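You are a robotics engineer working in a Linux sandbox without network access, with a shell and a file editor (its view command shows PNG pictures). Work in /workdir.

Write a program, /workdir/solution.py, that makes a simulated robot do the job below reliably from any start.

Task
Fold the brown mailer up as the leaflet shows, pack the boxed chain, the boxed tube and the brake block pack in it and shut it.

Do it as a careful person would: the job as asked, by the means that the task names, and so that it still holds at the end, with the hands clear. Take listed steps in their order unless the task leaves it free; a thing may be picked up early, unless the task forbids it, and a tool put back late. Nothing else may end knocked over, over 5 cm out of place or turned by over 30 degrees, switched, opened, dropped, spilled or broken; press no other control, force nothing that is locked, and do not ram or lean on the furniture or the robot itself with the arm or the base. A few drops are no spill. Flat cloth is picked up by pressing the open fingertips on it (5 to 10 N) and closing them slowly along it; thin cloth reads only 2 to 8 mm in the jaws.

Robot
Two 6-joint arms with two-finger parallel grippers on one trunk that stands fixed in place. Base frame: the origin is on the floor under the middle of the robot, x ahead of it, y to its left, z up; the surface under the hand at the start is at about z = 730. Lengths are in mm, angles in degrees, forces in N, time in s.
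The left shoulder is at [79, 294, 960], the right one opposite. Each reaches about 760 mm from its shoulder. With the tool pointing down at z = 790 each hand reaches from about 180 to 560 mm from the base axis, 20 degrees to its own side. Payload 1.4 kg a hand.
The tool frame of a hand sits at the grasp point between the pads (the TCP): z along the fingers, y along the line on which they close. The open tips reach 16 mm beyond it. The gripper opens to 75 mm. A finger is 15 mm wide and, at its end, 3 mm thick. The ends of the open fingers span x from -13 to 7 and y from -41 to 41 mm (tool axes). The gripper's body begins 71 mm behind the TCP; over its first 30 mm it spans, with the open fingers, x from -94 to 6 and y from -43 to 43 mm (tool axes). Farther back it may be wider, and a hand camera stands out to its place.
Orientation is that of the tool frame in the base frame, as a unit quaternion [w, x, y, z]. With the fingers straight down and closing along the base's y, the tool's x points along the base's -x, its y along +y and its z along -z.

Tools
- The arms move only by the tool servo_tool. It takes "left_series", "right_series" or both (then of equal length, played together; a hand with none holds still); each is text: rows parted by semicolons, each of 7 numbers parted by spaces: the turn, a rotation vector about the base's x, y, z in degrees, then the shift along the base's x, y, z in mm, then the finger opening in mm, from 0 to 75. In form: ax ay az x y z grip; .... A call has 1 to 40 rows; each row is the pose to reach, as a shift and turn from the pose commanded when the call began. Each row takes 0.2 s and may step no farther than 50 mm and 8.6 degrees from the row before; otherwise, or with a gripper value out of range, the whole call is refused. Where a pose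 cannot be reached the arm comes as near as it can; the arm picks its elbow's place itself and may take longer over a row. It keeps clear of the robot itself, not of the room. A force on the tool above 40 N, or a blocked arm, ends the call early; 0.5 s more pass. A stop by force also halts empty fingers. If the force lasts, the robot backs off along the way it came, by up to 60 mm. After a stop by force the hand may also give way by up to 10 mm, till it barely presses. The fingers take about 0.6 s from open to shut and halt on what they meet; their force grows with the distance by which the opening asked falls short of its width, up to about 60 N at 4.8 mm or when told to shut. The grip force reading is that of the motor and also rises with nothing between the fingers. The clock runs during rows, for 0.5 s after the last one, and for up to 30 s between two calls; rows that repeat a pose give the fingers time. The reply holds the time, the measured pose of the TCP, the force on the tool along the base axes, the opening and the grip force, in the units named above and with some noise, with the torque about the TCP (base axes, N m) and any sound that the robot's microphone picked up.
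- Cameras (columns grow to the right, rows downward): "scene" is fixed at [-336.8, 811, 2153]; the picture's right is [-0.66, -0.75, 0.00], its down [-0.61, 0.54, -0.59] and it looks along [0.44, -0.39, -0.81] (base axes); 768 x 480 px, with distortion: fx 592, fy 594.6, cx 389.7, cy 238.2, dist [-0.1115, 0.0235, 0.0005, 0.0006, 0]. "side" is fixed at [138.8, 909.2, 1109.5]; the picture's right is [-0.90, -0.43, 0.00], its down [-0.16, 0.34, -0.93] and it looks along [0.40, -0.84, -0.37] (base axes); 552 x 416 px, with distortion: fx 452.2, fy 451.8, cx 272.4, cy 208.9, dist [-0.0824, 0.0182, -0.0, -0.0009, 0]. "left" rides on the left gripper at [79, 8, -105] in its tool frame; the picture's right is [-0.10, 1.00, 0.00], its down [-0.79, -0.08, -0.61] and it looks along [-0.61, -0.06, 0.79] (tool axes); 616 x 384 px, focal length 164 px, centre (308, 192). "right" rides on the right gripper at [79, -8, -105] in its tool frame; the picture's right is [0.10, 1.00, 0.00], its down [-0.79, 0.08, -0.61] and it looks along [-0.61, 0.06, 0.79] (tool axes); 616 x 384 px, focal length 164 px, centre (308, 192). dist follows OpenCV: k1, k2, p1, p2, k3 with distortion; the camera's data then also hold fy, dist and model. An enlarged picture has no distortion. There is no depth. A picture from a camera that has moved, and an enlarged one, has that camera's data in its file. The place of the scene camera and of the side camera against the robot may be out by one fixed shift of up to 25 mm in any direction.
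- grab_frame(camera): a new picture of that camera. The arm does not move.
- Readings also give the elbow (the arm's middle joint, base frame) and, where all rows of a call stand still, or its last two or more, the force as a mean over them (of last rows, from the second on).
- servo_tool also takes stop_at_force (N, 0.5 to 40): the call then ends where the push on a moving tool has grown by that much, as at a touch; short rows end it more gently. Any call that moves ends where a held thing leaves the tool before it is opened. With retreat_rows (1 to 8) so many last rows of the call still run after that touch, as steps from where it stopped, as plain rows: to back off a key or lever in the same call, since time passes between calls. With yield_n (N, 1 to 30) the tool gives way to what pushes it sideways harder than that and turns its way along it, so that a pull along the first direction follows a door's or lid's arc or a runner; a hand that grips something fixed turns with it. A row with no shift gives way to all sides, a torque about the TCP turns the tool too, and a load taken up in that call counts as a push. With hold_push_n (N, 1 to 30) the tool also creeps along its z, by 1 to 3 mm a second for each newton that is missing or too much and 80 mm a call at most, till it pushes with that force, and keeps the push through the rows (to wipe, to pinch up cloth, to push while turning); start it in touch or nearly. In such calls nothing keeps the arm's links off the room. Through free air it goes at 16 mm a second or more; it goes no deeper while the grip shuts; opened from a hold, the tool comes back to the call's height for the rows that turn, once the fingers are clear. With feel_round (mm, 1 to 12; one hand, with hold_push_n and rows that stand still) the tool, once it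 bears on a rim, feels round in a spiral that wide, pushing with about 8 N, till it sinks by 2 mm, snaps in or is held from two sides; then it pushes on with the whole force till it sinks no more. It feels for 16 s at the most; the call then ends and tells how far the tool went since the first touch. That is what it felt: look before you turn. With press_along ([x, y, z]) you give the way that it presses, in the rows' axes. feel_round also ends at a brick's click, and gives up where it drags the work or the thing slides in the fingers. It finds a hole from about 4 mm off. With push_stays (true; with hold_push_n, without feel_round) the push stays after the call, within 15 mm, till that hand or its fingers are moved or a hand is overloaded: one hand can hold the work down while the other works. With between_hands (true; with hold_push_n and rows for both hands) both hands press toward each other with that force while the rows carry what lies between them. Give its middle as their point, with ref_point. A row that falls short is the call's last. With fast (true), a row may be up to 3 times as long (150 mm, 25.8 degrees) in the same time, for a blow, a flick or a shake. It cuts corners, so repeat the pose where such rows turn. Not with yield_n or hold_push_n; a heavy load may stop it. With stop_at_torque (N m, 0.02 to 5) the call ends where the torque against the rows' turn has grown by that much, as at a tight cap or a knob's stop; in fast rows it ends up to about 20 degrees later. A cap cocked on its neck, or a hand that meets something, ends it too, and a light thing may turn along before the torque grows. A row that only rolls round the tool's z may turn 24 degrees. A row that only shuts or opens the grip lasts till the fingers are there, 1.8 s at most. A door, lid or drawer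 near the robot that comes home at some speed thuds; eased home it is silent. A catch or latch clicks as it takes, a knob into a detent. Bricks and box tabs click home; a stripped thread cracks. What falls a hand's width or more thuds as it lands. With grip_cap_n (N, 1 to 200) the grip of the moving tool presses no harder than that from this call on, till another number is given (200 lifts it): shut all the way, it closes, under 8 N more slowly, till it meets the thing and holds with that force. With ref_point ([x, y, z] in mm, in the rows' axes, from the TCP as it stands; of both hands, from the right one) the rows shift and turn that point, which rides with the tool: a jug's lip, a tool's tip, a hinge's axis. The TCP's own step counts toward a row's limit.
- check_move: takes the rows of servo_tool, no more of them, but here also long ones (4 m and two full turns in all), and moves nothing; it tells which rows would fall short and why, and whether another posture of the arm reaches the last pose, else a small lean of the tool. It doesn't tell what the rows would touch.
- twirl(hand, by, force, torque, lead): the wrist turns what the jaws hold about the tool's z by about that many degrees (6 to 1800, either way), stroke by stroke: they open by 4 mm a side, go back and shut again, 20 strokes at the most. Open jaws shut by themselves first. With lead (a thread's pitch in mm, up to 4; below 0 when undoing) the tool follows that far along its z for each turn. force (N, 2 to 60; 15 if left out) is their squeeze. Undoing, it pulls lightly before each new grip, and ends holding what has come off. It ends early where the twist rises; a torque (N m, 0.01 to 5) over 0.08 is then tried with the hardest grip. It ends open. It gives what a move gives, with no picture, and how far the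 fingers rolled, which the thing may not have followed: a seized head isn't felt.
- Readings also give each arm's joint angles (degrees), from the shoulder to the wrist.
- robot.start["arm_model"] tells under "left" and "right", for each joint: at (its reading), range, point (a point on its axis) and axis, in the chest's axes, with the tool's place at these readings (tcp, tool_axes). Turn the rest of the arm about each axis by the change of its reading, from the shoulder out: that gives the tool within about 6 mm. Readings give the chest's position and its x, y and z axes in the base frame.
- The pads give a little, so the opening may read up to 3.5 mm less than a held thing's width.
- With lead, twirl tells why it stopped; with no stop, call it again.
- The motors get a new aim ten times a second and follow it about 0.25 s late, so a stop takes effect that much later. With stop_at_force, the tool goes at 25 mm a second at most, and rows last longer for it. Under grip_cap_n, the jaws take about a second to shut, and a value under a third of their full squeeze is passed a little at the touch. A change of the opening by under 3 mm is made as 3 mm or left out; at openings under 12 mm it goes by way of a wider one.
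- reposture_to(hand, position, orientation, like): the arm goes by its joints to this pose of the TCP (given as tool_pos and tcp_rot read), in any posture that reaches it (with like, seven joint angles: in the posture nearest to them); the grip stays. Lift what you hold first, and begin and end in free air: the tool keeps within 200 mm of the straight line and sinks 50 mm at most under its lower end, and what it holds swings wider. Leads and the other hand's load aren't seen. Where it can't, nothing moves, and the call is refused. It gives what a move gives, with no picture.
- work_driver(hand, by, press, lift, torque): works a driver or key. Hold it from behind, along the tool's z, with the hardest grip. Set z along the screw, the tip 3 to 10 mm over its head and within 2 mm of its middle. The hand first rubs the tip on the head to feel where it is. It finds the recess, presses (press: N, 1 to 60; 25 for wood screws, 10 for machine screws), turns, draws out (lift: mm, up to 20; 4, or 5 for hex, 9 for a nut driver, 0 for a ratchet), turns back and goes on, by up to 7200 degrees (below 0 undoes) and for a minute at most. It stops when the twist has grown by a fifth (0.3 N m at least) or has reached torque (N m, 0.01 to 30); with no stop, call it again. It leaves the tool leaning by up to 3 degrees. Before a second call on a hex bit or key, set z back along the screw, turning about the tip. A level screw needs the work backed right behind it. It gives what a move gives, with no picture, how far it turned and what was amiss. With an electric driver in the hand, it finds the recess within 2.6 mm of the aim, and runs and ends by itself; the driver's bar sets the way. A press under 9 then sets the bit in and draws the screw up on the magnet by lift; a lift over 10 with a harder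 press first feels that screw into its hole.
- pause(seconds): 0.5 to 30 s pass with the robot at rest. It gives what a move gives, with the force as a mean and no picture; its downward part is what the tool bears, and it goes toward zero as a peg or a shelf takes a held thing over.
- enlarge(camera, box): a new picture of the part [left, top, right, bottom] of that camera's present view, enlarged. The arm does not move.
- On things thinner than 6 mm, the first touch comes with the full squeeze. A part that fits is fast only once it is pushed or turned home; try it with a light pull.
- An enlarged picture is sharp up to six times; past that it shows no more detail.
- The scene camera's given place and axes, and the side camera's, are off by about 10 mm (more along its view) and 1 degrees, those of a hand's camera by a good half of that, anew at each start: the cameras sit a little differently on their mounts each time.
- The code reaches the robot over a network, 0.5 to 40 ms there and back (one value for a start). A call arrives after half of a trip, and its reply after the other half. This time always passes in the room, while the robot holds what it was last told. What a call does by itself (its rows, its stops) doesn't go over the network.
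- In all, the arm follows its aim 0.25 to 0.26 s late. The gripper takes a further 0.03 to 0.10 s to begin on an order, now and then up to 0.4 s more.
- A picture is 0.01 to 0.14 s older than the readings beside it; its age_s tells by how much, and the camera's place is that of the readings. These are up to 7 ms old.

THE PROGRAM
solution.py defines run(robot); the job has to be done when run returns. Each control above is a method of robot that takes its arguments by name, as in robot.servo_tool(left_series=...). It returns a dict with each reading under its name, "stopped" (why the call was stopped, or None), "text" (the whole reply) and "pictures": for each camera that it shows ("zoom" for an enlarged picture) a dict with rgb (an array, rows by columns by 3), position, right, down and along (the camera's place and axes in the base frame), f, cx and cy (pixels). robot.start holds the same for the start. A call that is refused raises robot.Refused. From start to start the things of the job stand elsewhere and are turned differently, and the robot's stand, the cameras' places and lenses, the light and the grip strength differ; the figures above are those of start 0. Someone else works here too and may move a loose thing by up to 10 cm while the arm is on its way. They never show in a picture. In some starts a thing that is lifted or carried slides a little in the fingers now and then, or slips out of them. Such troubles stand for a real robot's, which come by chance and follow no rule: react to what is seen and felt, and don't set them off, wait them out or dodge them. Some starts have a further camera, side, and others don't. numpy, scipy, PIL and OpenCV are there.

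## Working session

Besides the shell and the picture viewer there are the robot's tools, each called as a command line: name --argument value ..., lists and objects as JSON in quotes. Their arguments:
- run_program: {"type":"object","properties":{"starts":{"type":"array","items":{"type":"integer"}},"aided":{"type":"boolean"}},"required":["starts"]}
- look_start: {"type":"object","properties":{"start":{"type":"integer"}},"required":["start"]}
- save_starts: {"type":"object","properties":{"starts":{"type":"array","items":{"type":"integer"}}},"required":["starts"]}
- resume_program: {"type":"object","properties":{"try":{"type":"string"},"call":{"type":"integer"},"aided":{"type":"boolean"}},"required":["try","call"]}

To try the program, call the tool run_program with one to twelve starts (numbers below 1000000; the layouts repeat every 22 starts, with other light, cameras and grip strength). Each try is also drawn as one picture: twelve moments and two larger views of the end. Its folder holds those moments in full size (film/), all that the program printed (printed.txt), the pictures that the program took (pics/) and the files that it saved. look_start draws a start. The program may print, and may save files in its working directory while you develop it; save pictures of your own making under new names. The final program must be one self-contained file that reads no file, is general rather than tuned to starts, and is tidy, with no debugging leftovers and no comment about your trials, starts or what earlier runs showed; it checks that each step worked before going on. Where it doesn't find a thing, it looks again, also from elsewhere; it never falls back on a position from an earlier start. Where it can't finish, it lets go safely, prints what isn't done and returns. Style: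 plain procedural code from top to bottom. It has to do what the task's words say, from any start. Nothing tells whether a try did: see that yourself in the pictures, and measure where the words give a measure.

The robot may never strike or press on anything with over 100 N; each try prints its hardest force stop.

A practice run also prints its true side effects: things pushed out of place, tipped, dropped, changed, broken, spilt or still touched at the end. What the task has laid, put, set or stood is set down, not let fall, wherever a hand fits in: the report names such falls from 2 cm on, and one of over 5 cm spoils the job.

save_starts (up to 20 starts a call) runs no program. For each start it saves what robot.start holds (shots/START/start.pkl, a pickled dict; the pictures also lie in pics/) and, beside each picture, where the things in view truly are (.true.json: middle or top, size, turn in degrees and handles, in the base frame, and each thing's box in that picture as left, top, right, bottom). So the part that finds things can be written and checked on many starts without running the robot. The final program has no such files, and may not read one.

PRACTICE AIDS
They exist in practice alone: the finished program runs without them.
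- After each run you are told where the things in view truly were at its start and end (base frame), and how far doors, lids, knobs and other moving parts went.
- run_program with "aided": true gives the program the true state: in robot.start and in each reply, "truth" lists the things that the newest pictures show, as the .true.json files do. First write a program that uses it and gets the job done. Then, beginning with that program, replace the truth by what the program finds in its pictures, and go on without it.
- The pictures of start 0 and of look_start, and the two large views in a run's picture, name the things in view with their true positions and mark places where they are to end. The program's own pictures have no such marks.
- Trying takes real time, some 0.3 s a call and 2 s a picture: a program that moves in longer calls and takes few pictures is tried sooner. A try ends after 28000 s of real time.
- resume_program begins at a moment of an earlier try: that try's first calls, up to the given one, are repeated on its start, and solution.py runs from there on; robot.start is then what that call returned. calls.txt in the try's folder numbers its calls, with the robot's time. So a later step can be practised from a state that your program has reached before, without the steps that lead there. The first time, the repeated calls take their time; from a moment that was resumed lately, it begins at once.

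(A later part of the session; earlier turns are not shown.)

run_program --starts '[165,166,167,168,169,170,171,172,173,174,175,176]' --aided false

```text
start 165: the program ran to its end; ended at 1203 s after 540 calls; force stops 0; side effects: none; picture: runs/124_start165/film.png
truly, at the start (base frame, mm): brown mailer middle [359.0, 89.0, 731.0], turned -120.0 degrees; boxed chain middle [355.0, -330.0, 749.0], turned -179.0 degrees; brown mailer inside top [363.0, 87.0, 733.0], turned -120.0 degrees; boxed tube middle [355.0, -412.0, 755.0], turned 178.0 degrees; brake block pack middle [355.0, -254.0, 748.0], turned -180.0 degrees; brown mailer right outer wall middle [295.0, -23.0, 731.0], turned to -0.0 degrees (shut 90.0, open 0.0); brown mailer right wall top middle [278.0, -52.0, 731.0], turned to 0.0 degrees (shut 90.0, open 0.0); brown mailer right front ear middle [222.0, 28.0, 731.0], turned to -0.0 degrees (shut 90.0, open 0.0); brown mailer right inner wall middle [262.0, -81.0, 731.0], turned to 0.0 degrees (shut 90.0, open 0.0); brown mailer right back ear middle [375.0, -60.0, 731.0], turned to 0.0 degrees (shut 90.0, open 0.0); bicycle spares board middle [355.0, -332.0, 734.0], turned -180.0 degrees; brown mailer front wall middle [282.0, 134.0, 731.0], turned to 0.0 degrees (shut 90.0, open 0.0); brown mailer back wall middle [437.0, 45.0, 731.0], turned to -0.0 degrees (shut 90.0, open 0.0); brown mailer right lid wing middle [459.0, -95.0, 731.0], turned to 0.0 degrees (shut 90.0, open 0.0); brown mailer lid middle [513.0, 1.0, 731.0], turned to -0.0 degrees (shut 90.0, open 0.0); brown mailer left front ear middle [343.0, 238.0, 731.0], turned to -0.0 degrees (shut 90.0, open 0.0)
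truly, at the end (base frame, mm): brown mailer middle [426.0, 143.0, 731.0], turned -116.0 degrees; boxed chain middle [426.0, 146.0, 743.0], turned 154.0 degrees; brown mailer inside top [430.0, 141.0, 733.0], turned -116.0 degrees; boxed tube middle [395.0, 94.0, 749.0], turned 155.0 degrees; brake block pack middle [452.0, 196.0, 742.0], turned 154.0 degrees; bicycle spares board middle [355.0, -332.0, 734.0], turned -180.0 degrees; brown mailer left front ear middle [437.0, 243.0, 761.0], turned to 89.5 degrees (shut 90.0, open 0.0); brown mailer left wall top middle [467.0, 228.0, 793.0], turned to 82.3 degrees (shut 90.0, open 0.0); brown mailer left outer wall middle [469.0, 231.0, 762.0], turned to 89.6 degrees (shut 90.0, open 0.0); brown mailer left lid wing middle [464.0, 220.0, 768.0], turned to 91.3 degrees (shut 90.0, open 0.0); brown mailer left inner wall middle [466.0, 225.0, 763.0], turned to 97.0 degrees (shut 90.0, open 0.0); brown mailer front wall middle [373.0, 168.0, 762.0], turned to 89.4 degrees (shut 90.0, open 0.0); brown mailer tuck flap middle [375.0, 167.0, 761.0], turned to 88.1 degrees (shut 90.0, open 0.0); brown mailer left back ear middle [496.0, 214.0, 760.0], turned to 89.5 degrees (shut 90.0, open 0.0); brown mailer lid middle [427.0, 142.0, 790.0], turned to 91.5 degrees (shut 90.0, open 0.0); brown mailer right front ear middle [355.0, 71.0, 761.0], turned to 89.5 degrees (shut 90.0, open 0.0)
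truly, parts that move: brown mailer right outer wall turns from 90 (shut) to 0 (open) degrees: -0 at the start, -0 to 90.4 on the way, 89.6 at the end; brown mailer right wall top turns from 90 (shut) to 0 (open) degrees: 0 at the start, 0 to 99.6 on the way, 83.5 at the end; brown mailer right front ear turns from 90 (shut) to 0 (open) degrees: -0 at the start, -0 to 152.1 on the way, 89.5 at the end; brown mailer right inner wall turns from 90 (shut) to 0 (open) degrees: 0 at the start, 0 to 97.9 on the way, 95.8 at the end; brown mailer right back ear turns from 90 (shut) to 0 (open) degrees: 0 at the start, 0 to 152.6 on the way, 89.5 at the end; brown mailer front wall turns from 90 (shut) to 0 (open) degrees: 0 at the start, 0 to 128.1 on the way, 89.4 at the end; brown mailer back wall turns from 90 (shut) to 0 (open) degrees: -0 at the start, -0.2 to 91.3 on the way, 90.8 at the end; brown mailer right lid wing turns from 90 (shut) to 0 (open) degrees: 0 at the start, 0 to 157.4 on the way, 91.1 at the end

start 166: the program ran to its end; ended at 1266 s after 569 calls; force stops 0; side effects: none; picture: runs/124_start166/film.png
truly, at the start (base frame, mm): brown mailer middle [353.0, 157.0, 731.0], turned -103.0 degrees; boxed chain middle [497.0, -308.0, 749.0], turned -67.0 degrees; brown mailer inside top [357.0, 156.0, 733.0], turned -103.0 degrees; boxed tube middle [574.0, -278.0, 755.0], turned -70.0 degrees; brake block pack middle [427.0, -336.0, 748.0], turned -68.0 degrees; brown mailer right outer wall middle [325.0, 32.0, 731.0], turned to -0.0 degrees (shut 90.0, open 0.0); brown mailer right front ear middle [240.0, 59.0, 731.0], turned to -0.0 degrees (shut 90.0, open 0.0); brown mailer right wall top middle [317.0, -1.0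, 731.0], turned to 0.0 degrees (shut 90.0, open 0.0); brown mailer front wall middle [266.0, 177.0, 731.0], turned to 0.0 degrees (shut 90.0, open 0.0); brown mailer right back ear middle [412.0, 20.0, 731.0], turned to 0.0 degrees (shut 90.0, open 0.0); brown mailer right inner wall middle [310.0, -34.0, 731.0], turned to 0.0 degrees (shut 90.0, open 0.0); brown mailer back wall middle [441.0, 137.0, 731.0], turned to -0.0 degrees (shut 90.0, open 0.0); brown mailer left outer wall middle [382.0, 283.0, 731.0], turned to -0.0 degrees (shut 90.0, open 0.0); brown mailer right lid wing middle [503.0, 11.0, 731.0], turned to 0.0 degrees (shut 90.0, open 0.0); brown mailer left front ear middle [295.0, 295.0, 731.0], turned to -0.0 degrees (shut 90.0, open 0.0); brown mailer lid middle [526.0, 118.0, 731.0], turned to -0.0 degrees (shut 90.0, open 0.0)
truly, at the end (base frame, mm): brown mailer middle [433.0, 157.0, 731.0], turned -120.0 degrees; boxed chain middle [435.0, 158.0, 743.0], turned -30.0 degrees; brown mailer inside top [436.0, 155.0, 733.0], turned -120.0 degrees; boxed tube middle [407.0, 109.0, 749.0], turned -31.0 degrees; brake block pack middle [466.0, 203.0, 742.0], turned -32.0 degrees; bicycle spares board middle [499.0, -308.0, 734.0], turned -68.0 degrees; brown mailer left front ear middle [453.0, 256.0, 761.0], turned to 89.5 degrees (shut 90.0, open 0.0); brown mailer left wall top middle [481.0, 239.0, 793.0], turned to 81.2 degrees (shut 90.0, open 0.0); brown mailer front wall middle [382.0, 187.0, 762.0], turned to 89.2 degrees (shut 90.0, open 0.0); brown mailer tuck flap middle [384.0, 186.0, 761.0], turned to 88.5 degrees (shut 90.0, open 0.0); brown mailer left lid wing middle [477.0, 232.0, 768.0], turned to 90.9 degrees (shut 90.0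, open 0.0); brown mailer left outer wall middle [483.0, 242.0, 762.0], turned to 89.6 degrees (shut 90.0, open 0.0); brown mailer left inner wall middle [479.0, 236.0, 764.0], turned to 98.1 degrees (shut 90.0, open 0.0); brown mailer lid middle [433.0, 157.0, 790.0], turned to 91.1 degrees (shut 90.0, open 0.0); brown mailer left back ear middle [509.0, 223.0, 760.0], turned to 89.5 degrees (shut 90.0, open 0.0); brown mailer right front ear middle [356.0, 92.0, 761.0], turned to 89.5 degrees (shut 90.0, open 0.0)
truly, parts that move: brown mailer right outer wall turns from 90 (shut) to 0 (open) degrees: -0 at the start, -0 to 90.4 on the way, 89.6 at the end; brown mailer right front ear turns from 90 (shut) to 0 (open) degrees: -0 at the start, -0 to 151.8 on the way, 89.5 at the end; brown mailer right wall top turns from 90 (shut) to 0 (open) degrees: 0 at the start, 0 to 99.1 on the way, 81.7 at the end; brown mailer front wall turns from 90 (shut) to 0 (open) degrees: 0 at the start, 0 to 127.7 on the way, 89.2 at the end; brown mailer right back ear turns from 90 (shut) to 0 (open) degrees: 0 at the start, 0 to 154.1 on the way, 89.5 at the end; brown mailer right inner wall turns from 90 (shut) to 0 (open) degrees: 0 at the start, 0 to 106 on the way, 97.6 at the end; brown mailer back wall turns from 90 (shut) to 0 (open) degrees: -0 at the start, -0.1 to 91.3 on the way, 91.2 at the end; brown mailer left outer wall turns from 90 (shut) to 0 (open) degrees: -0 at the start, -0 to 90.4 on the way, 89.6 at the end

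start 167: the program ran to its end; ended at 1115 s after 503 calls; force stops 1, the hardest at 50 N; side effects: none; picture: runs/124_start167/film.png
truly, at the start (base frame, mm): brown mailer middle [467.0, 256.0, 731.0], turned -61.0 degrees; boxed chain middle [573.0, -206.0, 749.0], turned 99.0 degrees; brown mailer inside top [470.0, 258.0, 733.0], turned -61.0 degrees; boxed tube middle [491.0, -217.0, 755.0], turned 96.0 degrees; brake block pack middle [648.0, -195.0, 748.0], turned 98.0 degrees; brown mailer front wall middle [389.0, 212.0, 731.0], turned to 0.0 degrees (shut 90.0, open 0.0); brown mailer right front ear middle [449.0, 107.0, 731.0], turned to -0.0 degrees (shut 90.0, open 0.0); brown mailer left front ear middle [331.0, 319.0, 731.0], turned to -0.0 degrees (shut 90.0, open 0.0); brown mailer right outer wall middle [529.0, 143.0, 731.0], turned to -0.0 degrees (shut 90.0, open 0.0); brown mailer left outer wall middle [404.0, 368.0, 731.0], turned to -0.0 degrees (shut 90.0, open 0.0); brown mailer right wall top middle [546.0, 113.0, 731.0], turned to 0.0 degrees (shut 90.0, open 0.0); brown mailer left wall top middle [388.0, 398.0, 731.0], turned to 0.0 degrees (shut 90.0, open 0.0); brown mailer right inner wall middle [562.0, 84.0, 731.0], turned to 0.0 degrees (shut 90.0, open 0.0); brown mailer left inner wall middle [372.0, 427.0, 731.0], turned to 0.0 degrees (shut 90.0, open 0.0); brown mailer back wall middle [545.0, 299.0, 731.0], turned to -0.0 degrees (shut 90.0, open 0.0); brown mailer right back ear middle [603.0, 193.0, 731.0], turned to 0.0 degrees (shut 90.0, open 0.0)
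truly, at the end (base frame, mm): brown mailer middle [430.0, 152.0, 731.0], turned -120.0 degrees; boxed chain middle [432.0, 153.0, 743.0], turned -30.0 degrees; brown mailer inside top [434.0, 150.0, 733.0], turned -120.0 degrees; boxed tube middle [402.0, 105.0, 749.0], turned -30.0 degrees; brake block pack middle [465.0, 202.0, 742.0], turned -31.0 degrees; brown mailer left front ear middle [449.0, 250.0, 761.0], turned to 89.5 degrees (shut 90.0, open 0.0); brown mailer left wall top middle [478.0, 234.0, 793.0], turned to 85.1 degrees (shut 90.0, open 0.0); brown mailer front wall middle [379.0, 182.0, 762.0], turned to 89.2 degrees (shut 90.0, open 0.0); brown mailer tuck flap middle [381.0, 180.0, 761.0], turned to 88.5 degrees (shut 90.0, open 0.0); brown mailer left lid wing middle [474.0, 226.0, 768.0], turned to 92.7 degrees (shut 90.0, open 0.0); brown mailer left outer wall middle [480.0, 237.0, 762.0], turned to 89.6 degrees (shut 90.0, open 0.0); brown mailer left inner wall middle [476.0, 230.0, 763.0], turned to 94.2 degrees (shut 90.0, open 0.0); brown mailer lid middle [430.0, 151.0, 790.0], turned to 91.1 degrees (shut 90.0, open 0.0); brown mailer left back ear middle [506.0, 217.0, 760.0], turned to 89.5 degrees (shut 90.0, open 0.0); brown mailer right front ear middle [353.0, 86.0, 761.0], turned to 89.5 degrees (shut 90.0, open 0.0); brown mailer right wall top middle [382.0, 69.0, 793.0], turned to 80.9 degrees (shut 90.0, open 0.0)
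truly, parts that move: brown mailer front wall turns from 90 (shut) to 0 (open) degrees: 0 at the start, 0 to 132.4 on the way, 89.2 at the end; brown mailer right front ear turns from 90 (shut) to 0 (open) degrees: -0 at the start, -0.3 to 149.5 on the way, 89.5 at the end; brown mailer left front ear turns from 90 (shut) to 0 (open) degrees: -0 at the start, -0.4 to 147.9 on the way, 89.5 at the end; brown mailer right outer wall turns from 90 (shut) to 0 (open) degrees: -0 at the start, -0 to 90.4 on the way, 89.6 at the end; brown mailer left outer wall turns from 90 (shut) to 0 (open) degrees: -0 at the start, -0 to 90.4 on the way, 89.6 at the end; brown mailer right wall top turns from 90 (shut) to 0 (open) degrees: 0 at the start, 0 to 99 on the way, 80.9 at the end; brown mailer left wall top turns from 90 (shut) to 0 (open) degrees: 0 at the start, -0.1 to 99.3 on the way, 85.1 at the end; brown mailer right inner wall turns from 90 (shut) to 0 (open) degrees: 0 at the start, 0 to 110.6 on the way, 98.3 at the end

start 168: the program ran to its end; ended at 1105 s after 505 calls; force stops 0; side effects: none; picture: runs/124_start168/film.png
truly, at the start (base frame, mm): brown mailer middle [473.0, 173.0, 731.0], turned -167.0 degrees; boxed chain middle [411.0, -276.0, 749.0], turned 20.0 degrees; brown mailer inside top [474.0, 169.0, 733.0], turned -167.0 degrees; boxed tube middle [384.0, -198.0, 755.0], turned 17.0 degrees; brake block pack middle [435.0, -348.0, 748.0], turned 19.0 degrees; brown mailer right wall top middle [314.0, 136.0, 731.0], turned to 0.0 degrees (shut 90.0, open 0.0); brown mailer right inner wall middle [282.0, 129.0, 731.0], turned to 0.0 degrees (shut 90.0, open 0.0); brown mailer right outer wall middle [347.0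, 144.0, 731.0], turned to -0.0 degrees (shut 90.0, open 0.0); brown mailer right back ear middle [375.0, 60.0, 731.0], turned to 0.0 degrees (shut 90.0, open 0.0); bicycle spares board middle [410.0, -274.0, 734.0], turned 19.0 degrees; brown mailer right front ear middle [335.0, 231.0, 731.0], turned to -0.0 degrees (shut 90.0, open 0.0); brown mailer right lid wing middle [407.0, -26.0, 731.0], turned to 0.0 degrees (shut 90.0, open 0.0); brown mailer back wall middle [493.0, 86.0, 731.0], turned to -0.0 degrees (shut 90.0, open 0.0); brown mailer front wall middle [453.0, 260.0, 731.0], turned to 0.0 degrees (shut 90.0, open 0.0); brown mailer lid middle [513.0, 0.0, 731.0], turned to -0.0 degrees (shut 90.0, open 0.0); brown mailer tuck flap middle [532.0, -82.0, 731.0], turned to -0.0 degrees (shut 90.0, open 0.0)
truly, at the end (base frame, mm): brown mailer middle [434.0, 143.0, 731.0], turned -122.0 degrees; boxed chain middle [435.0, 151.0, 743.0], turned -32.0 degrees; brown mailer inside top [437.0, 141.0, 733.0], turned -122.0 degrees; boxed tube middle [401.0, 100.0, 749.0], turned -31.0 degrees; brake block pack middle [463.0, 200.0, 742.0], turned -31.0 degrees; bicycle spares board middle [410.0, -274.0, 734.0], turned 19.0 degrees; brown mailer left front ear middle [456.0, 242.0, 761.0], turned to 89.5 degrees (shut 90.0, open 0.0); brown mailer left wall top middle [484.0, 224.0, 793.0], turned to 81.8 degrees (shut 90.0, open 0.0); brown mailer front wall middle [383.0, 175.0, 762.0], turned to 89.2 degrees (shut 90.0, open 0.0); brown mailer tuck flap middle [386.0, 173.0, 761.0], turned to 88.5 degrees (shut 90.0, open 0.0); brown mailer left lid wing middle [480.0, 216.0, 768.0], turned to 92.1 degrees (shut 90.0, open 0.0); brown mailer left outer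 wall middle [486.0, 227.0, 762.0], turned to 89.6 degrees (shut 90.0, open 0.0); brown mailer left inner wall middle [482.0, 221.0, 763.0], turned to 97.4 degrees (shut 90.0, open 0.0); brown mailer lid middle [434.0, 143.0, 790.0], turned to 91.1 degrees (shut 90.0, open 0.0); brown mailer left back ear middle [511.0, 207.0, 760.0], turned to 89.5 degrees (shut 90.0, open 0.0); brown mailer right front ear middle [355.0, 80.0, 761.0], turned to 89.5 degrees (shut 90.0, open 0.0)
truly, parts that move: brown mailer right wall top turns from 90 (shut) to 0 (open) degrees: 0 at the start, 0 to 94.9 on the way, 80.8 at the end; brown mailer right inner wall turns from 90 (shut) to 0 (open) degrees: 0 at the start, 0 to 101.4 on the way, 98.4 at the end; brown mailer right outer wall turns from 90 (shut) to 0 (open) degrees: -0 at the start, -0 to 90.4 on the way, 89.6 at the end; brown mailer right back ear turns from 90 (shut) to 0 (open) degrees: 0 at the start, 0 to 153.9 on the way, 89.5 at the end; brown mailer right front ear turns from 90 (shut) to 0 (open) degrees: -0 at the start, -0.4 to 148.6 on the way, 89.5 at the end; brown mailer right lid wing turns from 90 (shut) to 0 (open) degrees: 0 at the start, 0 to 157.3 on the way, 89.8 at the end; brown mailer back wall turns from 90 (shut) to 0 (open) degrees: -0 at the start, -0.1 to 91.3 on the way, 91.2 at the end; brown mailer front wall turns from 90 (shut) to 0 (open) degrees: 0 at the start, 0 to 131.6 on the way, 89.2 at the end

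start 169: the program ran to its end; ended at 812 s after 399 calls; force stops 0; side effects: none; picture: runs/124_start169/film.png
truly, at the start (base frame, mm): brown mailer middle [417.0, 172.0, 731.0], turned -120.0 degrees; boxed chain middle [375.0, -252.0, 749.0], turned -27.0 degrees; brown mailer inside top [420.0, 170.0, 733.0], turned -120.0 degrees; boxed tube middle [414.0, -180.0, 755.0], turned -30.0 degrees; brake block pack middle [338.0, -319.0, 748.0], turned -28.0 degrees; brown mailer right front ear middle [280.0, 112.0, 731.0], turned to -0.0 degrees (shut 90.0, open 0.0); brown mailer right wall top middle [335.0, 31.0, 731.0], turned to 0.0 degrees (shut 90.0, open 0.0); brown mailer right inner wall middle [318.0, 3.0, 731.0], turned to 0.0 degrees (shut 90.0, open 0.0); brown mailer right outer wall middle [352.0, 61.0, 731.0], turned to -0.0 degrees (shut 90.0, open 0.0); brown mailer front wall middle [339.0, 217.0, 731.0], turned to 0.0 degrees (shut 90.0, open 0.0); brown mailer right back ear middle [432.0, 23.0, 731.0], turned to 0.0 degrees (shut 90.0, open 0.0); bicycle spares board middle [376.0, -250.0, 734.0], turned -28.0 degrees; brown mailer back wall middle [494.0, 128.0, 731.0], turned to -0.0 degrees (shut 90.0, open 0.0); brown mailer right lid wing middle [516.0, -12.0, 731.0], turned to 0.0 degrees (shut 90.0, open 0.0); brown mailer left front ear middle [401.0, 321.0, 731.0], turned to -0.0 degrees (shut 90.0, open 0.0); brown mailer left outer wall middle [481.0, 284.0, 731.0], turned to -0.0 degrees (shut 90.0, open 0.0)
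truly, at the end (base frame, mm): brown mailer middle [426.0, 152.0, 732.0], turned -64.0 degrees; boxed chain middle [375.0, -252.0, 749.0], turned -27.0 degrees; brown mailer inside top [430.0, 154.0, 733.0], turned -64.0 degrees; boxed tube middle [414.0, -180.0, 755.0], turned -30.0 degrees; brake block pack middle [338.0, -319.0, 748.0], turned -28.0 degrees; brown mailer left inner wall middle [344.0, 319.0, 774.0], turned to 0.9 degrees (shut 90.0, open 0.0); brown mailer left wall top middle [357.0, 293.0, 759.0], turned to 0.8 degrees (shut 90.0, open 0.0); brown mailer left outer wall middle [371.0, 265.0, 745.0], turned to 25.4 degrees (shut 90.0, open 0.0); bicycle spares board middle [376.0, -250.0, 734.0], turned -28.0 degrees; brown mailer left front ear middle [348.0, 220.0, 766.0], turned to 89.2 degrees (shut 90.0, open 0.0); brown mailer left back ear middle [442.0, 265.0, 770.0], turned to 90.0 degrees (shut 90.0, open 0.0); brown mailer left lid wing middle [513.0, 316.0, 808.0], turned to 1.1 degrees (shut 90.0, open 0.0); brown mailer front wall middle [366.0, 123.0, 761.0], turned to 75.7 degrees (shut 90.0, open 0.0); brown mailer lid middle [561.0, 218.0, 807.0], turned to -0.0 degrees (shut 90.0, open 0.0); brown mailer back wall middle [500.0, 188.0, 751.0], turned to 39.8 degrees (shut 90.0, open 0.0); brown mailer tuck flap middle [619.0, 246.0, 861.0], turned to -0.0 degrees (shut 90.0, open 0.0)
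truly, parts that move: brown mailer right front ear turns from 90 (shut) to 0 (open) degrees: -0 at the start, -0.2 to 152.8 on the way, 89.3 at the end; brown mailer right wall top turns from 90 (shut) to 0 (open) degrees: 0 at the start, 0 to 1.9 on the way, 0.8 at the end; brown mailer right inner wall turns from 90 (shut) to 0 (open) degrees: 0 at the start, 0 to 1.7 on the way, 0.9 at the end; brown mailer right outer wall turns from 90 (shut) to 0 (open) degrees: -0 at the start, -0 to 61.4 on the way, 29.3 at the end; brown mailer front wall turns from 90 (shut) to 0 (open) degrees: 0 at the start, 0 to 127.3 on the way, 75.7 at the end; brown mailer right back ear turns from 90 (shut) to 0 (open) degrees: 0 at the start, 0 to 155.9 on the way, 88.9 at the end; brown mailer back wall turns from 90 (shut) to 0 (open) degrees: -0 at the start, -0.1 to 68.7 on the way, 39.8 at the end; brown mailer right lid wing turns from 90 (shut) to 0 (open) degrees: 0 at the start, 0 to 1.4 on the way, 1.2 at the end
setback: the back wall has sprung back
setback: the back wall has sprung back
Stopped: the back wall has sprung back. Not done: stand the front and back walls up; lock the sides; pack the cartons; fold the lid's flaps; shut the lid.

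start 170: the program ran to its end; ended at 1210 s after 552 calls; force stops 1, the hardest at 40 N; side effects: none; picture: runs/124_start170/film.png
truly, at the start (base frame, mm): brown mailer middle [445.0, 162.0, 731.0], turned -106.0 degrees; boxed chain middle [477.0, -334.0, 749.0], turned -146.0 degrees; brown mailer inside top [449.0, 161.0, 733.0], turned -106.0 degrees; boxed tube middle [521.0, -403.0, 755.0], turned -149.0 degrees; brake block pack middle [436.0, -270.0, 748.0], turned -147.0 degrees; brown mailer right front ear middle [327.0, 70.0, 731.0], turned to -0.0 degrees (shut 90.0, open 0.0); brown mailer front wall middle [360.0, 187.0, 731.0], turned to 0.0 degrees (shut 90.0, open 0.0); brown mailer right outer wall middle [410.0, 38.0, 731.0], turned to -0.0 degrees (shut 90.0, open 0.0); brown mailer right wall top middle [400.0, 6.0, 731.0], turned to 0.0 degrees (shut 90.0, open 0.0); brown mailer right inner wall middle [391.0, -26.0, 731.0], turned to 0.0 degrees (shut 90.0, open 0.0); brown mailer right back ear middle [497.0, 21.0, 731.0], turned to 0.0 degrees (shut 90.0, open 0.0); brown mailer back wall middle [532.0, 137.0, 731.0], turned to -0.0 degrees (shut 90.0, open 0.0); brown mailer left front ear middle [394.0, 303.0, 731.0], turned to -0.0 degrees (shut 90.0, open 0.0); bicycle spares board middle [478.0, -335.0, 734.0], turned -147.0 degrees; brown mailer left outer wall middle [481.0, 286.0, 731.0], turned to -0.0 degrees (shut 90.0, open 0.0); brown mailer right lid wing middle [587.0, 8.0, 731.0], turned to 0.0 degrees (shut 90.0, open 0.0)
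truly, at the end (base frame, mm): brown mailer middle [448.0, 141.0, 731.0], turned -118.0 degrees; boxed chain middle [452.0, 142.0, 743.0], turned 151.0 degrees; brown mailer inside top [451.0, 139.0, 733.0], turned -118.0 degrees; boxed tube middle [424.0, 90.0, 749.0], turned 151.0 degrees; brake block pack middle [479.0, 190.0, 742.0], turned 151.0 degrees; bicycle spares board middle [478.0, -335.0, 734.0], turned -147.0 degrees; brown mailer left front ear middle [464.0, 241.0, 761.0], turned to 89.5 degrees (shut 90.0, open 0.0); brown mailer left wall top middle [493.0, 225.0, 793.0], turned to 84.5 degrees (shut 90.0, open 0.0); brown mailer front wall middle [396.0, 169.0, 762.0], turned to 89.2 degrees (shut 90.0, open 0.0); brown mailer left outer wall middle [495.0, 228.0, 762.0], turned to 89.6 degrees (shut 90.0, open 0.0); brown mailer left lid wing middle [489.0, 218.0, 768.0], turned to 90.3 degrees (shut 90.0, open 0.0); brown mailer tuck flap middle [398.0, 168.0, 761.0], turned to 88.5 degrees (shut 90.0, open 0.0); brown mailer left inner wall middle [491.0, 222.0, 763.0], turned to 94.7 degrees (shut 90.0, open 0.0); brown mailer lid middle [448.0, 141.0, 790.0], turned to 91.1 degrees (shut 90.0, open 0.0); brown mailer left back ear middle [521.0, 210.0, 760.0], turned to 89.5 degrees (shut 90.0, open 0.0); brown mailer right front ear middle [374.0, 73.0, 761.0], turned to 89.5 degrees (shut 90.0, open 0.0)
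truly, parts that move: brown mailer right front ear turns from 90 (shut) to 0 (open) degrees: -0 at the start, -0.2 to 152.2 on the way, 89.5 at the end; brown mailer front wall turns from 90 (shut) to 0 (open) degrees: 0 at the start, 0 to 132.5 on the way, 89.2 at the end; brown mailer right outer wall turns from 90 (shut) to 0 (open) degrees: -0 at the start, -0 to 90.4 on the way, 89.6 at the end; brown mailer right wall top turns from 90 (shut) to 0 (open) degrees: 0 at the start, 0 to 98.9 on the way, 81.1 at the end; brown mailer right inner wall turns from 90 (shut) to 0 (open) degrees: 0 at the start, 0 to 110.3 on the way, 98.1 at the end; brown mailer right back ear turns from 90 (shut) to 0 (open) degrees: 0 at the start, 0 to 154.6 on the way, 89.5 at the end; brown mailer back wall turns from 90 (shut) to 0 (open) degrees: -0 at the start, -0.1 to 91.3 on the way, 91.2 at the end; brown mailer left front ear turns from 90 (shut) to 0 (open) degrees: -0 at the start, -0.1 to 148.1 on the way, 89.5 at the end
setback: stopped in row 3 (left hand): the force on the tool passed its limit at 40 N (the readings are from after the stop); the commanded pose is now the measured one
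setback: stopped in row 10 (left hand): the held thing left the tool; the commanded pose is now the measured one

start 171: the program ran to its end; ended at 1112 s after 498 calls; force stops 0; side effects: none; picture: runs/124_start171/film.png
truly, at the start (base frame, mm): brown mailer middle [447.0, 290.0, 731.0], turned -102.0 degrees; boxed chain middle [563.0, -94.0, 749.0], turned -120.0 degrees; brown mailer inside top [451.0, 289.0, 733.0], turned -102.0 degrees; boxed tube middle [633.0, -136.0, 755.0], turned -123.0 degrees; brake block pack middle [498.0, -54.0, 748.0], turned -121.0 degrees; brown mailer right front ear middle [335.0, 191.0, 731.0], turned to -0.0 degrees (shut 90.0, open 0.0); brown mailer right wall top middle [412.0, 131.0, 731.0], turned to 0.0 degrees (shut 90.0, open 0.0); brown mailer right outer wall middle [419.0, 164.0, 731.0], turned to -0.0 degrees (shut 90.0, open 0.0); brown mailer right inner wall middle [405.0, 99.0, 731.0], turned to 0.0 degrees (shut 90.0, open 0.0); brown mailer front wall middle [360.0, 309.0, 731.0], turned to 0.0 degrees (shut 90.0, open 0.0); brown mailer right back ear middle [507.0, 153.0, 731.0], turned to 0.0 degrees (shut 90.0, open 0.0); brown mailer back wall middle [535.0, 271.0, 731.0], turned to -0.0 degrees (shut 90.0, open 0.0); brown mailer left front ear middle [387.0, 427.0, 731.0], turned to -0.0 degrees (shut 90.0, open 0.0); brown mailer left outer wall middle [475.0, 416.0, 731.0], turned to -0.0 degrees (shut 90.0, open 0.0); brown mailer right lid wing middle [598.0, 145.0, 731.0], turned to 0.0 degrees (shut 90.0, open 0.0); brown mailer left wall top middle [482.0, 449.0, 731.0], turned to 0.0 degrees (shut 90.0, open 0.0)
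truly, at the end (base frame, mm): brown mailer middle [413.0, 155.0, 731.0], turned -120.0 degrees; boxed chain middle [415.0, 162.0, 743.0], turned 152.0 degrees; brown mailer inside top [416.0, 153.0, 733.0], turned -120.0 degrees; boxed tube middle [384.0, 109.0, 749.0], turned 152.0 degrees; brake block pack middle [442.0, 212.0, 742.0], turned 151.0 degrees; brown mailer left front ear middle [431.0, 254.0, 761.0], turned to 89.5 degrees (shut 90.0, open 0.0); brown mailer left wall top middle [460.0, 238.0, 793.0], turned to 81.8 degrees (shut 90.0, open 0.0); brown mailer left outer wall middle [461.0, 241.0, 762.0], turned to 89.6 degrees (shut 90.0, open 0.0); brown mailer left lid wing middle [456.0, 230.0, 768.0], turned to 92.4 degrees (shut 90.0, open 0.0); brown mailer left inner wall middle [458.0, 235.0, 763.0], turned to 97.5 degrees (shut 90.0, open 0.0); brown mailer front wall middle [361.0, 185.0, 762.0], turned to 89.2 degrees (shut 90.0, open 0.0); brown mailer tuck flap middle [364.0, 183.0, 761.0], turned to 88.1 degrees (shut 90.0, open 0.0); brown mailer lid middle [413.0, 155.0, 790.0], turned to 91.4 degrees (shut 90.0, open 0.0); brown mailer left back ear middle [488.0, 222.0, 760.0], turned to 89.5 degrees (shut 90.0, open 0.0); brown mailer right front ear middle [337.0, 89.0, 761.0], turned to 89.5 degrees (shut 90.0, open 0.0); brown mailer back wall middle [464.0, 127.0, 762.0], turned to 90.9 degrees (shut 90.0, open 0.0)
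truly, parts that move: brown mailer right front ear turns from 90 (shut) to 0 (open) degrees: -0 at the start, -0.2 to 150.1 on the way, 89.5 at the end; brown mailer right wall top turns from 90 (shut) to 0 (open) degrees: 0 at the start, -0.1 to 99.6 on the way, 82.5 at the end; brown mailer right outer wall turns from 90 (shut) to 0 (open) degrees: -0 at the start, -0 to 90.4 on the way, 89.6 at the end; brown mailer right inner wall turns from 90 (shut) to 0 (open) degrees: 0 at the start, 0 to 99.4 on the way, 96.8 at the end; brown mailer front wall turns from 90 (shut) to 0 (open) degrees: 0 at the start, 0 to 131.5 on the way, 89.2 at the end; brown mailer right back ear turns from 90 (shut) to 0 (open) degrees: 0 at the start, 0 to 153.9 on the way, 89.5 at the end; brown mailer back wall turns from 90 (shut) to 0 (open) degrees: -0 at the start, -0.1 to 91.3 on the way, 90.9 at the end; brown mailer left front ear turns from 90 (shut) to 0 (open) degrees: -0 at the start, -0.2 to 147.6 on the way, 89.5 at the end

start 172: the program ran to its end; ended at 1087 s after 491 calls; force stops 2, the hardest at 42 N; side effects: none; picture: runs/124_start172/film.png
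truly, at the start (base frame, mm): brown mailer middle [405.0, 272.0, 731.0], turned 28.0 degrees; boxed chain middle [469.0, -96.0, 749.0], turned -114.0 degrees; brown mailer inside top [403.0, 275.0, 733.0], turned 28.0 degrees; boxed tube middle [543.0, -130.0, 755.0], turned -117.0 degrees; brake block pack middle [399.0, -65.0, 748.0], turned -115.0 degrees; brown mailer left wall top middle [262.0, 195.0, 731.0], turned to 0.0 degrees (shut 90.0, open 0.0); brown mailer left outer wall middle [291.0, 211.0, 731.0], turned to -0.0 degrees (shut 90.0, open 0.0); brown mailer left front ear middle [340.0, 137.0, 731.0], turned to -0.0 degrees (shut 90.0, open 0.0); brown mailer left inner wall middle [232.0, 179.0, 731.0], turned to 0.0 degrees (shut 90.0, open 0.0); brown mailer left back ear middle [257.0, 292.0, 731.0], turned to 0.0 degrees (shut 90.0, open 0.0); brown mailer front wall middle [447.0, 193.0, 731.0], turned to 0.0 degrees (shut 90.0, open 0.0); brown mailer back wall middle [363.0, 351.0, 731.0], turned to -0.0 degrees (shut 90.0, open 0.0); brown mailer left lid wing middle [224.0, 377.0, 731.0], turned to 0.0 degrees (shut 90.0, open 0.0); brown mailer lid middle [321.0, 428.0, 731.0], turned to -0.0 degrees (shut 90.0, open 0.0); brown mailer right front ear middle [554.0, 251.0, 731.0], turned to -0.0 degrees (shut 90.0, open 0.0); brown mailer right outer wall middle [519.0, 333.0, 731.0], turned to -0.0 degrees (shut 90.0, open 0.0)
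truly, at the end (base frame, mm): brown mailer middle [437.0, 160.0, 731.0], turned -121.0 degrees; boxed chain middle [437.0, 162.0, 743.0], turned 151.0 degrees; brown mailer inside top [440.0, 158.0, 733.0], turned -121.0 degrees; boxed tube middle [405.0, 114.0, 749.0], turned 148.0 degrees; brake block pack middle [467.0, 211.0, 742.0], turned 149.0 degrees; brown mailer left front ear middle [457.0, 258.0, 761.0], turned to 89.5 degrees (shut 90.0, open 0.0); brown mailer left wall top middle [486.0, 241.0, 793.0], turned to 81.5 degrees (shut 90.0, open 0.0); brown mailer front wall middle [386.0, 190.0, 762.0], turned to 89.2 degrees (shut 90.0, open 0.0); brown mailer tuck flap middle [388.0, 189.0, 761.0], turned to 88.3 degrees (shut 90.0, open 0.0); brown mailer left lid wing middle [482.0, 234.0, 768.0], turned to 89.5 degrees (shut 90.0, open 0.0); brown mailer left outer wall middle [487.0, 244.0, 762.0], turned to 89.6 degrees (shut 90.0, open 0.0); brown mailer left inner wall middle [484.0, 238.0, 763.0], turned to 97.7 degrees (shut 90.0, open 0.0); brown mailer lid middle [437.0, 159.0, 790.0], turned to 91.3 degrees (shut 90.0, open 0.0); brown mailer left back ear middle [513.0, 225.0, 760.0], turned to 89.5 degrees (shut 90.0, open 0.0); brown mailer right front ear middle [359.0, 95.0, 761.0], turned to 89.5 degrees (shut 90.0, open 0.0); brown mailer right wall top middle [388.0, 78.0, 793.0], turned to 80.6 degrees (shut 90.0, open 0.0)
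truly, parts that move: brown mailer left wall top turns from 90 (shut) to 0 (open) degrees: 0 at the start, 0 to 98.4 on the way, 81.5 at the end; brown mailer left outer wall turns from 90 (shut) to 0 (open) degrees: -0 at the start, -0 to 90.4 on the way, 89.6 at the end; brown mailer left front ear turns from 90 (shut) to 0 (open) degrees: -0 at the start, -0.2 to 149.2 on the way, 89.5 at the end; brown mailer left inner wall turns from 90 (shut) to 0 (open) degrees: 0 at the start, 0 to 108.3 on the way, 97.7 at the end; brown mailer left back ear turns from 90 (shut) to 0 (open) degrees: 0 at the start, 0 to 152.1 on the way, 89.5 at the end; brown mailer front wall turns from 90 (shut) to 0 (open) degrees: 0 at the start, 0 to 133.3 on the way, 89.2 at the end; brown mailer back wall turns from 90 (shut) to 0 (open) degrees: -0 at the start, -0.1 to 91.3 on the way, 91 at the end; brown mailer left lid wing turns from 90 (shut) to 0 (open) degrees: 0 at the start, 0 to 153.3 on the way, 89.5 at the end
setback: stopped in row 3 (left hand): the force on the tool passed its limit at 40 N (the readings are from after the stop); the commanded pose is now the measured one

start 173: the program ran to its end; ended at 1208 s after 675 calls; force stops 0; side effects: none; picture: runs/124_start173/film.png
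truly, at the start (base frame, mm): brown mailer middle [419.0, 173.0, 731.0], turned 159.0 degrees; boxed chain middle [324.0, -197.0, 749.0], turned 80.0 degrees; brown mailer inside top [418.0, 169.0, 733.0], turned 159.0 degrees; boxed tube middle [244.0, -182.0, 755.0], turned 77.0 degrees; brake block pack middle [399.0, -212.0, 748.0], turned 79.0 degrees; brown mailer right back ear middle [275.0, 134.0, 731.0], turned to 0.0 degrees (shut 90.0, open 0.0); brown mailer back wall middle [387.0, 89.0, 731.0], turned to -0.0 degrees (shut 90.0, open 0.0); brown mailer right outer wall middle [299.0, 220.0, 731.0], turned to -0.0 degrees (shut 90.0, open 0.0); brown mailer right lid wing middle [253.0, 46.0, 731.0], turned to 0.0 degrees (shut 90.0, open 0.0); brown mailer right wall top middle [267.0, 232.0, 731.0], turned to 0.0 degrees (shut 90.0, open 0.0); brown mailer tuck flap middle [325.0, -71.0, 731.0], turned to -0.0 degrees (shut 90.0, open 0.0); bicycle spares board middle [322.0, -197.0, 734.0], turned 79.0 degrees; brown mailer lid middle [355.0, 7.0, 731.0], turned to -0.0 degrees (shut 90.0, open 0.0); brown mailer right inner wall middle [236.0, 244.0, 731.0], turned to 0.0 degrees (shut 90.0, open 0.0); brown mailer right front ear middle [338.0, 299.0, 731.0], turned to -0.0 degrees (shut 90.0, open 0.0); brown mailer front wall middle [452.0, 256.0, 731.0], turned to 0.0 degrees (shut 90.0, open 0.0)
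truly, at the end (base frame, mm): brown mailer middle [412.0, 111.0, 731.0], turned -73.0 degrees; boxed chain middle [414.0, 115.0, 743.0], turned 17.0 degrees; brown mailer inside top [416.0, 112.0, 733.0], turned -73.0 degrees; boxed tube middle [429.0, 59.0, 749.0], turned 17.0 degrees; brake block pack middle [399.0, -212.0, 748.0], turned 79.0 degrees; brown mailer left lid wing middle [438.0, 233.0, 851.0], turned to 1.2 degrees (shut 90.0, open 0.0); brown mailer left wall top middle [384.0, 202.0, 793.0], turned to 82.5 degrees (shut 90.0, open 0.0); brown mailer left outer wall middle [383.0, 205.0, 762.0], turned to 89.6 degrees (shut 90.0, open 0.0); brown mailer left front ear middle [352.0, 192.0, 761.0], turned to 89.5 degrees (shut 90.0, open 0.0); brown mailer left inner wall middle [385.0, 198.0, 763.0], turned to 96.7 degrees (shut 90.0, open 0.0); brown mailer left back ear middle [416.0, 212.0, 761.0], turned to 89.5 degrees (shut 90.0, open 0.0); bicycle spares board middle [322.0, -197.0, 734.0], turned 79.0 degrees; brown mailer tuck flap middle [471.0, 129.0, 934.0], turned to 0.0 degrees (shut 90.0, open 0.0); brown mailer lid middle [470.0, 129.0, 850.0], turned to 0.3 degrees (shut 90.0, open 0.0); brown mailer front wall middle [355.0, 94.0, 762.0], turned to 89.0 degrees (shut 90.0, open 0.0); brown mailer back wall middle [469.0, 128.0, 762.0], turned to 89.0 degrees (shut 90.0, open 0.0)
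truly, parts that move: brown mailer right back ear turns from 90 (shut) to 0 (open) degrees: 0 at the start, 0 to 154 on the way, 89.5 at the end; brown mailer back wall turns from 90 (shut) to 0 (open) degrees: -0 at the start, -0.1 to 89 on the way, 89 at the end; brown mailer right outer wall turns from 90 (shut) to 0 (open) degrees: -0 at the start, -0 to 90.4 on the way, 89.6 at the end; brown mailer right lid wing turns from 90 (shut) to 0 (open) degrees: 0 at the start, 0 to 1.3 on the way, 1.2 at the end; brown mailer right wall top turns from 90 (shut) to 0 (open) degrees: 0 at the start, 0 to 99.5 on the way, 81.3 at the end; brown mailer tuck flap turns from 90 (shut) to 0 (open) degrees: -0 at the start, -0 to -0 on the way, 0 at the end; brown mailer lid turns from 90 (shut) to 0 (open) degrees: -0 at the start, -0 to 0.4 on the way, 0.3 at the end; brown mailer right inner wall turns from 90 (shut) to 0 (open) degrees: 0 at the start, 0 to 107.9 on the way, 98 at the end
setback: the left hand does not reach [291. 192. 779.]
setback: the fingers missed the boxed tube
setback: the fingers missed the boxed tube
setback: the fingers missed the boxed tube
setback: the fingers missed the boxed tube
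setback: the fingers missed the boxed tube
setback: the fingers missed the boxed tube
setback: the fingers missed the boxed tube
setback: the fingers missed the boxed tube
Stopped: not all cartons are in the mailer. Not done: pack the cartons; fold the lid's flaps; shut the lid.

start 174: the program ran to its end; ended at 1102 s after 499 calls; force stops 1, the hardest at 43 N; side effects: none; picture: runs/124_start174/film.png
truly, at the start (base frame, mm): brown mailer middle [402.0, 140.0, 731.0], turned -28.0 degrees; boxed chain middle [474.0, -193.0, 749.0], turned 92.0 degrees; brown mailer inside top [404.0, 144.0, 733.0], turned -28.0 degrees; boxed tube middle [392.0, -195.0, 755.0], turned 89.0 degrees; brake block pack middle [550.0, -192.0, 748.0], turned 91.0 degrees; brown mailer left front ear middle [254.0, 119.0, 731.0], turned to -0.0 degrees (shut 90.0, open 0.0); brown mailer front wall middle [360.0, 61.0, 731.0], turned to 0.0 degrees (shut 90.0, open 0.0); brown mailer left outer wall middle [288.0, 201.0, 731.0], turned to -0.0 degrees (shut 90.0, open 0.0); bicycle spares board middle [472.0, -193.0, 734.0], turned 91.0 degrees; brown mailer left wall top middle [259.0, 217.0, 731.0], turned to -0.0 degrees (shut 90.0, open 0.0); brown mailer left inner wall middle [229.0, 232.0, 731.0], turned to -0.0 degrees (shut 90.0, open 0.0); brown mailer left back ear middle [337.0, 275.0, 731.0], turned to 0.0 degrees (shut 90.0, open 0.0); brown mailer back wall middle [444.0, 219.0, 731.0], turned to -0.0 degrees (shut 90.0, open 0.0); brown mailer right front ear middle [468.0, 5.0, 731.0], turned to -0.0 degrees (shut 90.0, open 0.0); brown mailer right outer wall middle [516.0, 79.0, 731.0], turned to -0.0 degrees (shut 90.0, open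 0.0); brown mailer right wall top middle [546.0, 63.0, 731.0], turned to 0.0 degrees (shut 90.0, open 0.0)
truly, at the end (base frame, mm): brown mailer middle [431.0, 137.0, 731.0], turned -118.0 degrees; boxed chain middle [433.0, 140.0, 743.0], turned -26.0 degrees; brown mailer inside top [435.0, 135.0, 733.0], turned -118.0 degrees; boxed tube middle [411.0, 91.0, 749.0], turned -29.0 degrees; brake block pack middle [460.0, 188.0, 742.0], turned -27.0 degrees; brown mailer left front ear middle [446.0, 237.0, 761.0], turned to 89.5 degrees (shut 90.0, open 0.0); brown mailer left wall top middle [475.0, 221.0, 793.0], turned to 81.9 degrees (shut 90.0, open 0.0); brown mailer left outer wall middle [477.0, 224.0, 762.0], turned to 89.6 degrees (shut 90.0, open 0.0); brown mailer left lid wing middle [471.0, 213.0, 768.0], turned to 92.0 degrees (shut 90.0, open 0.0); brown mailer front wall middle [378.0, 165.0, 762.0], turned to 89.2 degrees (shut 90.0, open 0.0); brown mailer left inner wall middle [473.0, 218.0, 763.0], turned to 97.3 degrees (shut 90.0, open 0.0); brown mailer tuck flap middle [381.0, 163.0, 761.0], turned to 88.5 degrees (shut 90.0, open 0.0); brown mailer lid middle [431.0, 137.0, 790.0], turned to 91.1 degrees (shut 90.0, open 0.0); brown mailer left back ear middle [504.0, 206.0, 760.0], turned to 89.5 degrees (shut 90.0, open 0.0); bicycle spares board middle [472.0, -193.0, 734.0], turned 91.0 degrees; brown mailer right front ear middle [358.0, 68.0, 761.0], turned to 89.5 degrees (shut 90.0, open 0.0)
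truly, parts that move: brown mailer left front ear turns from 90 (shut) to 0 (open) degrees: -0 at the start, -0.3 to 149.8 on the way, 89.5 at the end; brown mailer front wall turns from 90 (shut) to 0 (open) degrees: 0 at the start, 0 to 132.2 on the way, 89.2 at the end; brown mailer left outer wall turns from 90 (shut) to 0 (open) degrees: -0 at the start, -0 to 90.4 on the way, 89.6 at the end; brown mailer left wall top turns from 90 (shut) to 0 (open) degrees: -0 at the start, -0 to 99.2 on the way, 81.9 at the end; brown mailer left inner wall turns from 90 (shut) to 0 (open) degrees: -0 at the start, -0 to 110.2 on the way, 97.3 at the end; brown mailer left back ear turns from 90 (shut) to 0 (open) degrees: 0 at the start, 0 to 154 on the way, 89.5 at the end; brown mailer back wall turns from 90 (shut) to 0 (open) degrees: -0 at the start, -0.1 to 91.3 on the way, 91.2 at the end; brown mailer right front ear turns from 90 (shut) to 0 (open) degrees: -0 at the start, -0.3 to 149.7 on the way, 89.5 at the end

start 175: the program ran to its end; ended at 1217 s after 557 calls; force stops 0; side effects: none; picture: runs/124_start175/film.png
truly, at the start (base frame, mm): brown mailer middle [316.0, 225.0, 731.0], turned -109.0 degrees; boxed chain middle [472.0, -140.0, 749.0], turned 66.0 degrees; brown mailer inside top [319.0, 224.0, 733.0], turned -109.0 degrees; boxed tube middle [397.0, -105.0, 755.0], turned 63.0 degrees; brake block pack middle [541.0, -171.0, 748.0], turned 65.0 degrees; brown mailer back wall middle [400.0, 196.0, 731.0], turned to -0.0 degrees (shut 90.0, open 0.0); brown mailer right back ear middle [360.0, 82.0, 731.0], turned to 0.0 degrees (shut 90.0, open 0.0); brown mailer right outer wall middle [274.0, 103.0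, 731.0], turned to -0.0 degrees (shut 90.0, open 0.0); brown mailer lid middle [484.0, 168.0, 731.0], turned to -0.0 degrees (shut 90.0, open 0.0); brown mailer right wall top middle [263.0, 71.0, 731.0], turned to 0.0 degrees (shut 90.0, open 0.0); brown mailer right lid wing middle [449.0, 64.0, 731.0], turned to 0.0 degrees (shut 90.0, open 0.0); brown mailer front wall middle [231.0, 254.0, 731.0], turned to 0.0 degrees (shut 90.0, open 0.0); brown mailer left back ear middle [438.0, 311.0, 731.0], turned to 0.0 degrees (shut 90.0, open 0.0); brown mailer right front ear middle [193.0, 139.0, 731.0], turned to -0.0 degrees (shut 90.0, open 0.0); brown mailer right inner wall middle [252.0, 39.0, 731.0], turned to 0.0 degrees (shut 90.0, open 0.0); brown mailer left outer wall middle [357.0, 347.0, 731.0], turned to -0.0 degrees (shut 90.0, open 0.0)
truly, at the end (base frame, mm): brown mailer middle [424.0, 141.0, 731.0], turned -116.0 degrees; boxed chain middle [426.0, 145.0, 743.0], turned -25.0 degrees; brown mailer inside top [427.0, 139.0, 733.0], turned -116.0 degrees; boxed tube middle [401.0, 91.0, 749.0], turned -26.0 degrees; brake block pack middle [451.0, 197.0, 742.0], turned -25.0 degrees; brown mailer left front ear middle [435.0, 241.0, 761.0], turned to 89.5 degrees (shut 90.0, open 0.0); brown mailer left wall top middle [465.0, 227.0, 793.0], turned to 81.5 degrees (shut 90.0, open 0.0); brown mailer left outer wall middle [466.0, 230.0, 762.0], turned to 89.6 degrees (shut 90.0, open 0.0); brown mailer left lid wing middle [461.0, 219.0, 768.0], turned to 91.2 degrees (shut 90.0, open 0.0); brown mailer left inner wall middle [463.0, 223.0, 764.0], turned to 97.8 degrees (shut 90.0, open 0.0); brown mailer front wall middle [370.0, 167.0, 762.0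], turned to 89.2 degrees (shut 90.0, open 0.0); brown mailer tuck flap middle [373.0, 165.0, 761.0], turned to 88.5 degrees (shut 90.0, open 0.0); brown mailer left back ear middle [494.0, 213.0, 760.0], turned to 89.5 degrees (shut 90.0, open 0.0); brown mailer lid middle [424.0, 141.0, 790.0], turned to 91.1 degrees (shut 90.0, open 0.0); brown mailer back wall middle [476.0, 116.0, 762.0], turned to 91.2 degrees (shut 90.0, open 0.0); brown mailer right front ear middle [352.0, 70.0, 761.0], turned to 89.5 degrees (shut 90.0, open 0.0)
truly, parts that move: brown mailer back wall turns from 90 (shut) to 0 (open) degrees: -0 at the start, -0.1 to 91.3 on the way, 91.2 at the end; brown mailer right back ear turns from 90 (shut) to 0 (open) degrees: 0 at the start, 0 to 155.6 on the way, 89.5 at the end; brown mailer right outer wall turns from 90 (shut) to 0 (open) degrees: -0 at the start, -0 to 90.4 on the way, 89.6 at the end; brown mailer lid turns from 90 (shut) to 0 (open) degrees: -0 at the start, -2.3 to 91.1 on the way, 91.1 at the end; brown mailer right wall top turns from 90 (shut) to 0 (open) degrees: 0 at the start, 0 to 99.7 on the way, 82 at the end; brown mailer right lid wing turns from 90 (shut) to 0 (open) degrees: 0 at the start, 0 to 157.5 on the way, 90.5 at the end; brown mailer front wall turns from 90 (shut) to 0 (open) degrees: 0 at the start, 0 to 127.6 on the way, 89.2 at the end; brown mailer left back ear turns from 90 (shut) to 0 (open) degrees: 0 at the start, 0 to 154.6 on the way, 89.5 at the end

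start 176: the program ran to its end; ended at 1099 s after 496 calls; force stops 1, the hardest at 49 N; side effects: none; picture: runs/124_start176/film.png
truly, at the start (base frame, mm): brown mailer middle [407.0, 270.0, 731.0], turned -61.0 degrees; boxed chain middle [454.0, -181.0, 749.0], turned -156.0 degrees; brown mailer inside top [410.0, 272.0, 733.0], turned -61.0 degrees; boxed tube middle [486.0, -256.0, 755.0], turned -159.0 degrees; brake block pack middle [425.0, -111.0, 748.0], turned -157.0 degrees; brown mailer front wall middle [329.0, 226.0, 731.0], turned to 0.0 degrees (shut 90.0, open 0.0); brown mailer right front ear middle [389.0, 121.0, 731.0], turned to -0.0 degrees (shut 90.0, open 0.0); brown mailer right outer wall middle [470.0, 157.0, 731.0], turned to -0.0 degrees (shut 90.0, open 0.0); brown mailer right wall top middle [486.0, 127.0, 731.0], turned to 0.0 degrees (shut 90.0, open 0.0); brown mailer left front ear middle [271.0, 333.0, 731.0], turned to -0.0 degrees (shut 90.0, open 0.0); brown mailer right inner wall middle [502.0, 98.0, 731.0], turned to 0.0 degrees (shut 90.0, open 0.0); brown mailer back wall middle [485.0, 313.0, 731.0], turned to -0.0 degrees (shut 90.0, open 0.0); brown mailer right back ear middle [543.0, 207.0, 731.0], turned to 0.0 degrees (shut 90.0, open 0.0); brown mailer left outer wall middle [344.0, 382.0, 731.0], turned to -0.0 degrees (shut 90.0, open 0.0); brown mailer left wall top middle [328.0, 412.0, 731.0], turned to 0.0 degrees (shut 90.0, open 0.0); brown mailer left back ear middle [425.0, 418.0, 731.0], turned to 0.0 degrees (shut 90.0, open 0.0)
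truly, at the end (base frame, mm): brown mailer middle [444.0, 143.0, 731.0], turned -123.0 degrees; boxed chain middle [449.0, 147.0, 743.0], turned 148.0 degrees; brown mailer inside top [447.0, 140.0, 733.0], turned -123.0 degrees; boxed tube middle [416.0, 98.0, 749.0], turned 147.0 degrees; brake block pack middle [479.0, 196.0, 742.0], turned 147.0 degrees; brown mailer left front ear middle [468.0, 240.0, 761.0], turned to 89.5 degrees (shut 90.0, open 0.0); brown mailer left wall top middle [496.0, 222.0, 793.0], turned to 83.8 degrees (shut 90.0, open 0.0); brown mailer front wall middle [394.0, 175.0, 762.0], turned to 89.2 degrees (shut 90.0, open 0.0); brown mailer tuck flap middle [396.0, 173.0, 761.0], turned to 88.5 degrees (shut 90.0, open 0.0); brown mailer left lid wing middle [491.0, 214.0, 768.0], turned to 92.6 degrees (shut 90.0, open 0.0); brown mailer left outer wall middle [498.0, 225.0, 762.0], turned to 89.6 degrees (shut 90.0, open 0.0); brown mailer left inner wall middle [494.0, 219.0, 763.0], turned to 95.5 degrees (shut 90.0, open 0.0); brown mailer lid middle [444.0, 142.0, 790.0], turned to 91.1 degrees (shut 90.0, open 0.0); bicycle spares board middle [455.0, -183.0, 734.0], turned -157.0 degrees; brown mailer left back ear middle [523.0, 205.0, 760.0], turned to 89.5 degrees (shut 90.0, open 0.0); brown mailer right front ear middle [364.0, 81.0, 761.0], turned to 89.5 degrees (shut 90.0, open 0.0)
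truly, parts that move: brown mailer front wall turns from 90 (shut) to 0 (open) degrees: 0 at the start, 0 to 132.1 on the way, 89.2 at the end; brown mailer right front ear turns from 90 (shut) to 0 (open) degrees: -0 at the start, -0.2 to 149.8 on the way, 89.5 at the end; brown mailer right outer wall turns from 90 (shut) to 0 (open) degrees: -0 at the start, -0 to 90.4 on the way, 89.6 at the end; brown mailer right wall top turns from 90 (shut) to 0 (open) degrees: 0 at the start, 0 to 99.4 on the way, 80.7 at the end; brown mailer left front ear turns from 90 (shut) to 0 (open) degrees: -0 at the start, -0.2 to 148.8 on the way, 89.5 at the end; brown mailer right inner wall turns from 90 (shut) to 0 (open) degrees: 0 at the start, 0 to 108.8 on the way, 98.5 at the end; brown mailer back wall turns from 90 (shut) to 0 (open) degrees: -0 at the start, -0.1 to 91.3 on the way, 91.2 at the end; brown mailer right back ear turns from 90 (shut) to 0 (open) degrees: 0 at the start, 0 to 155.5 on the way, 89.5 at the end
```

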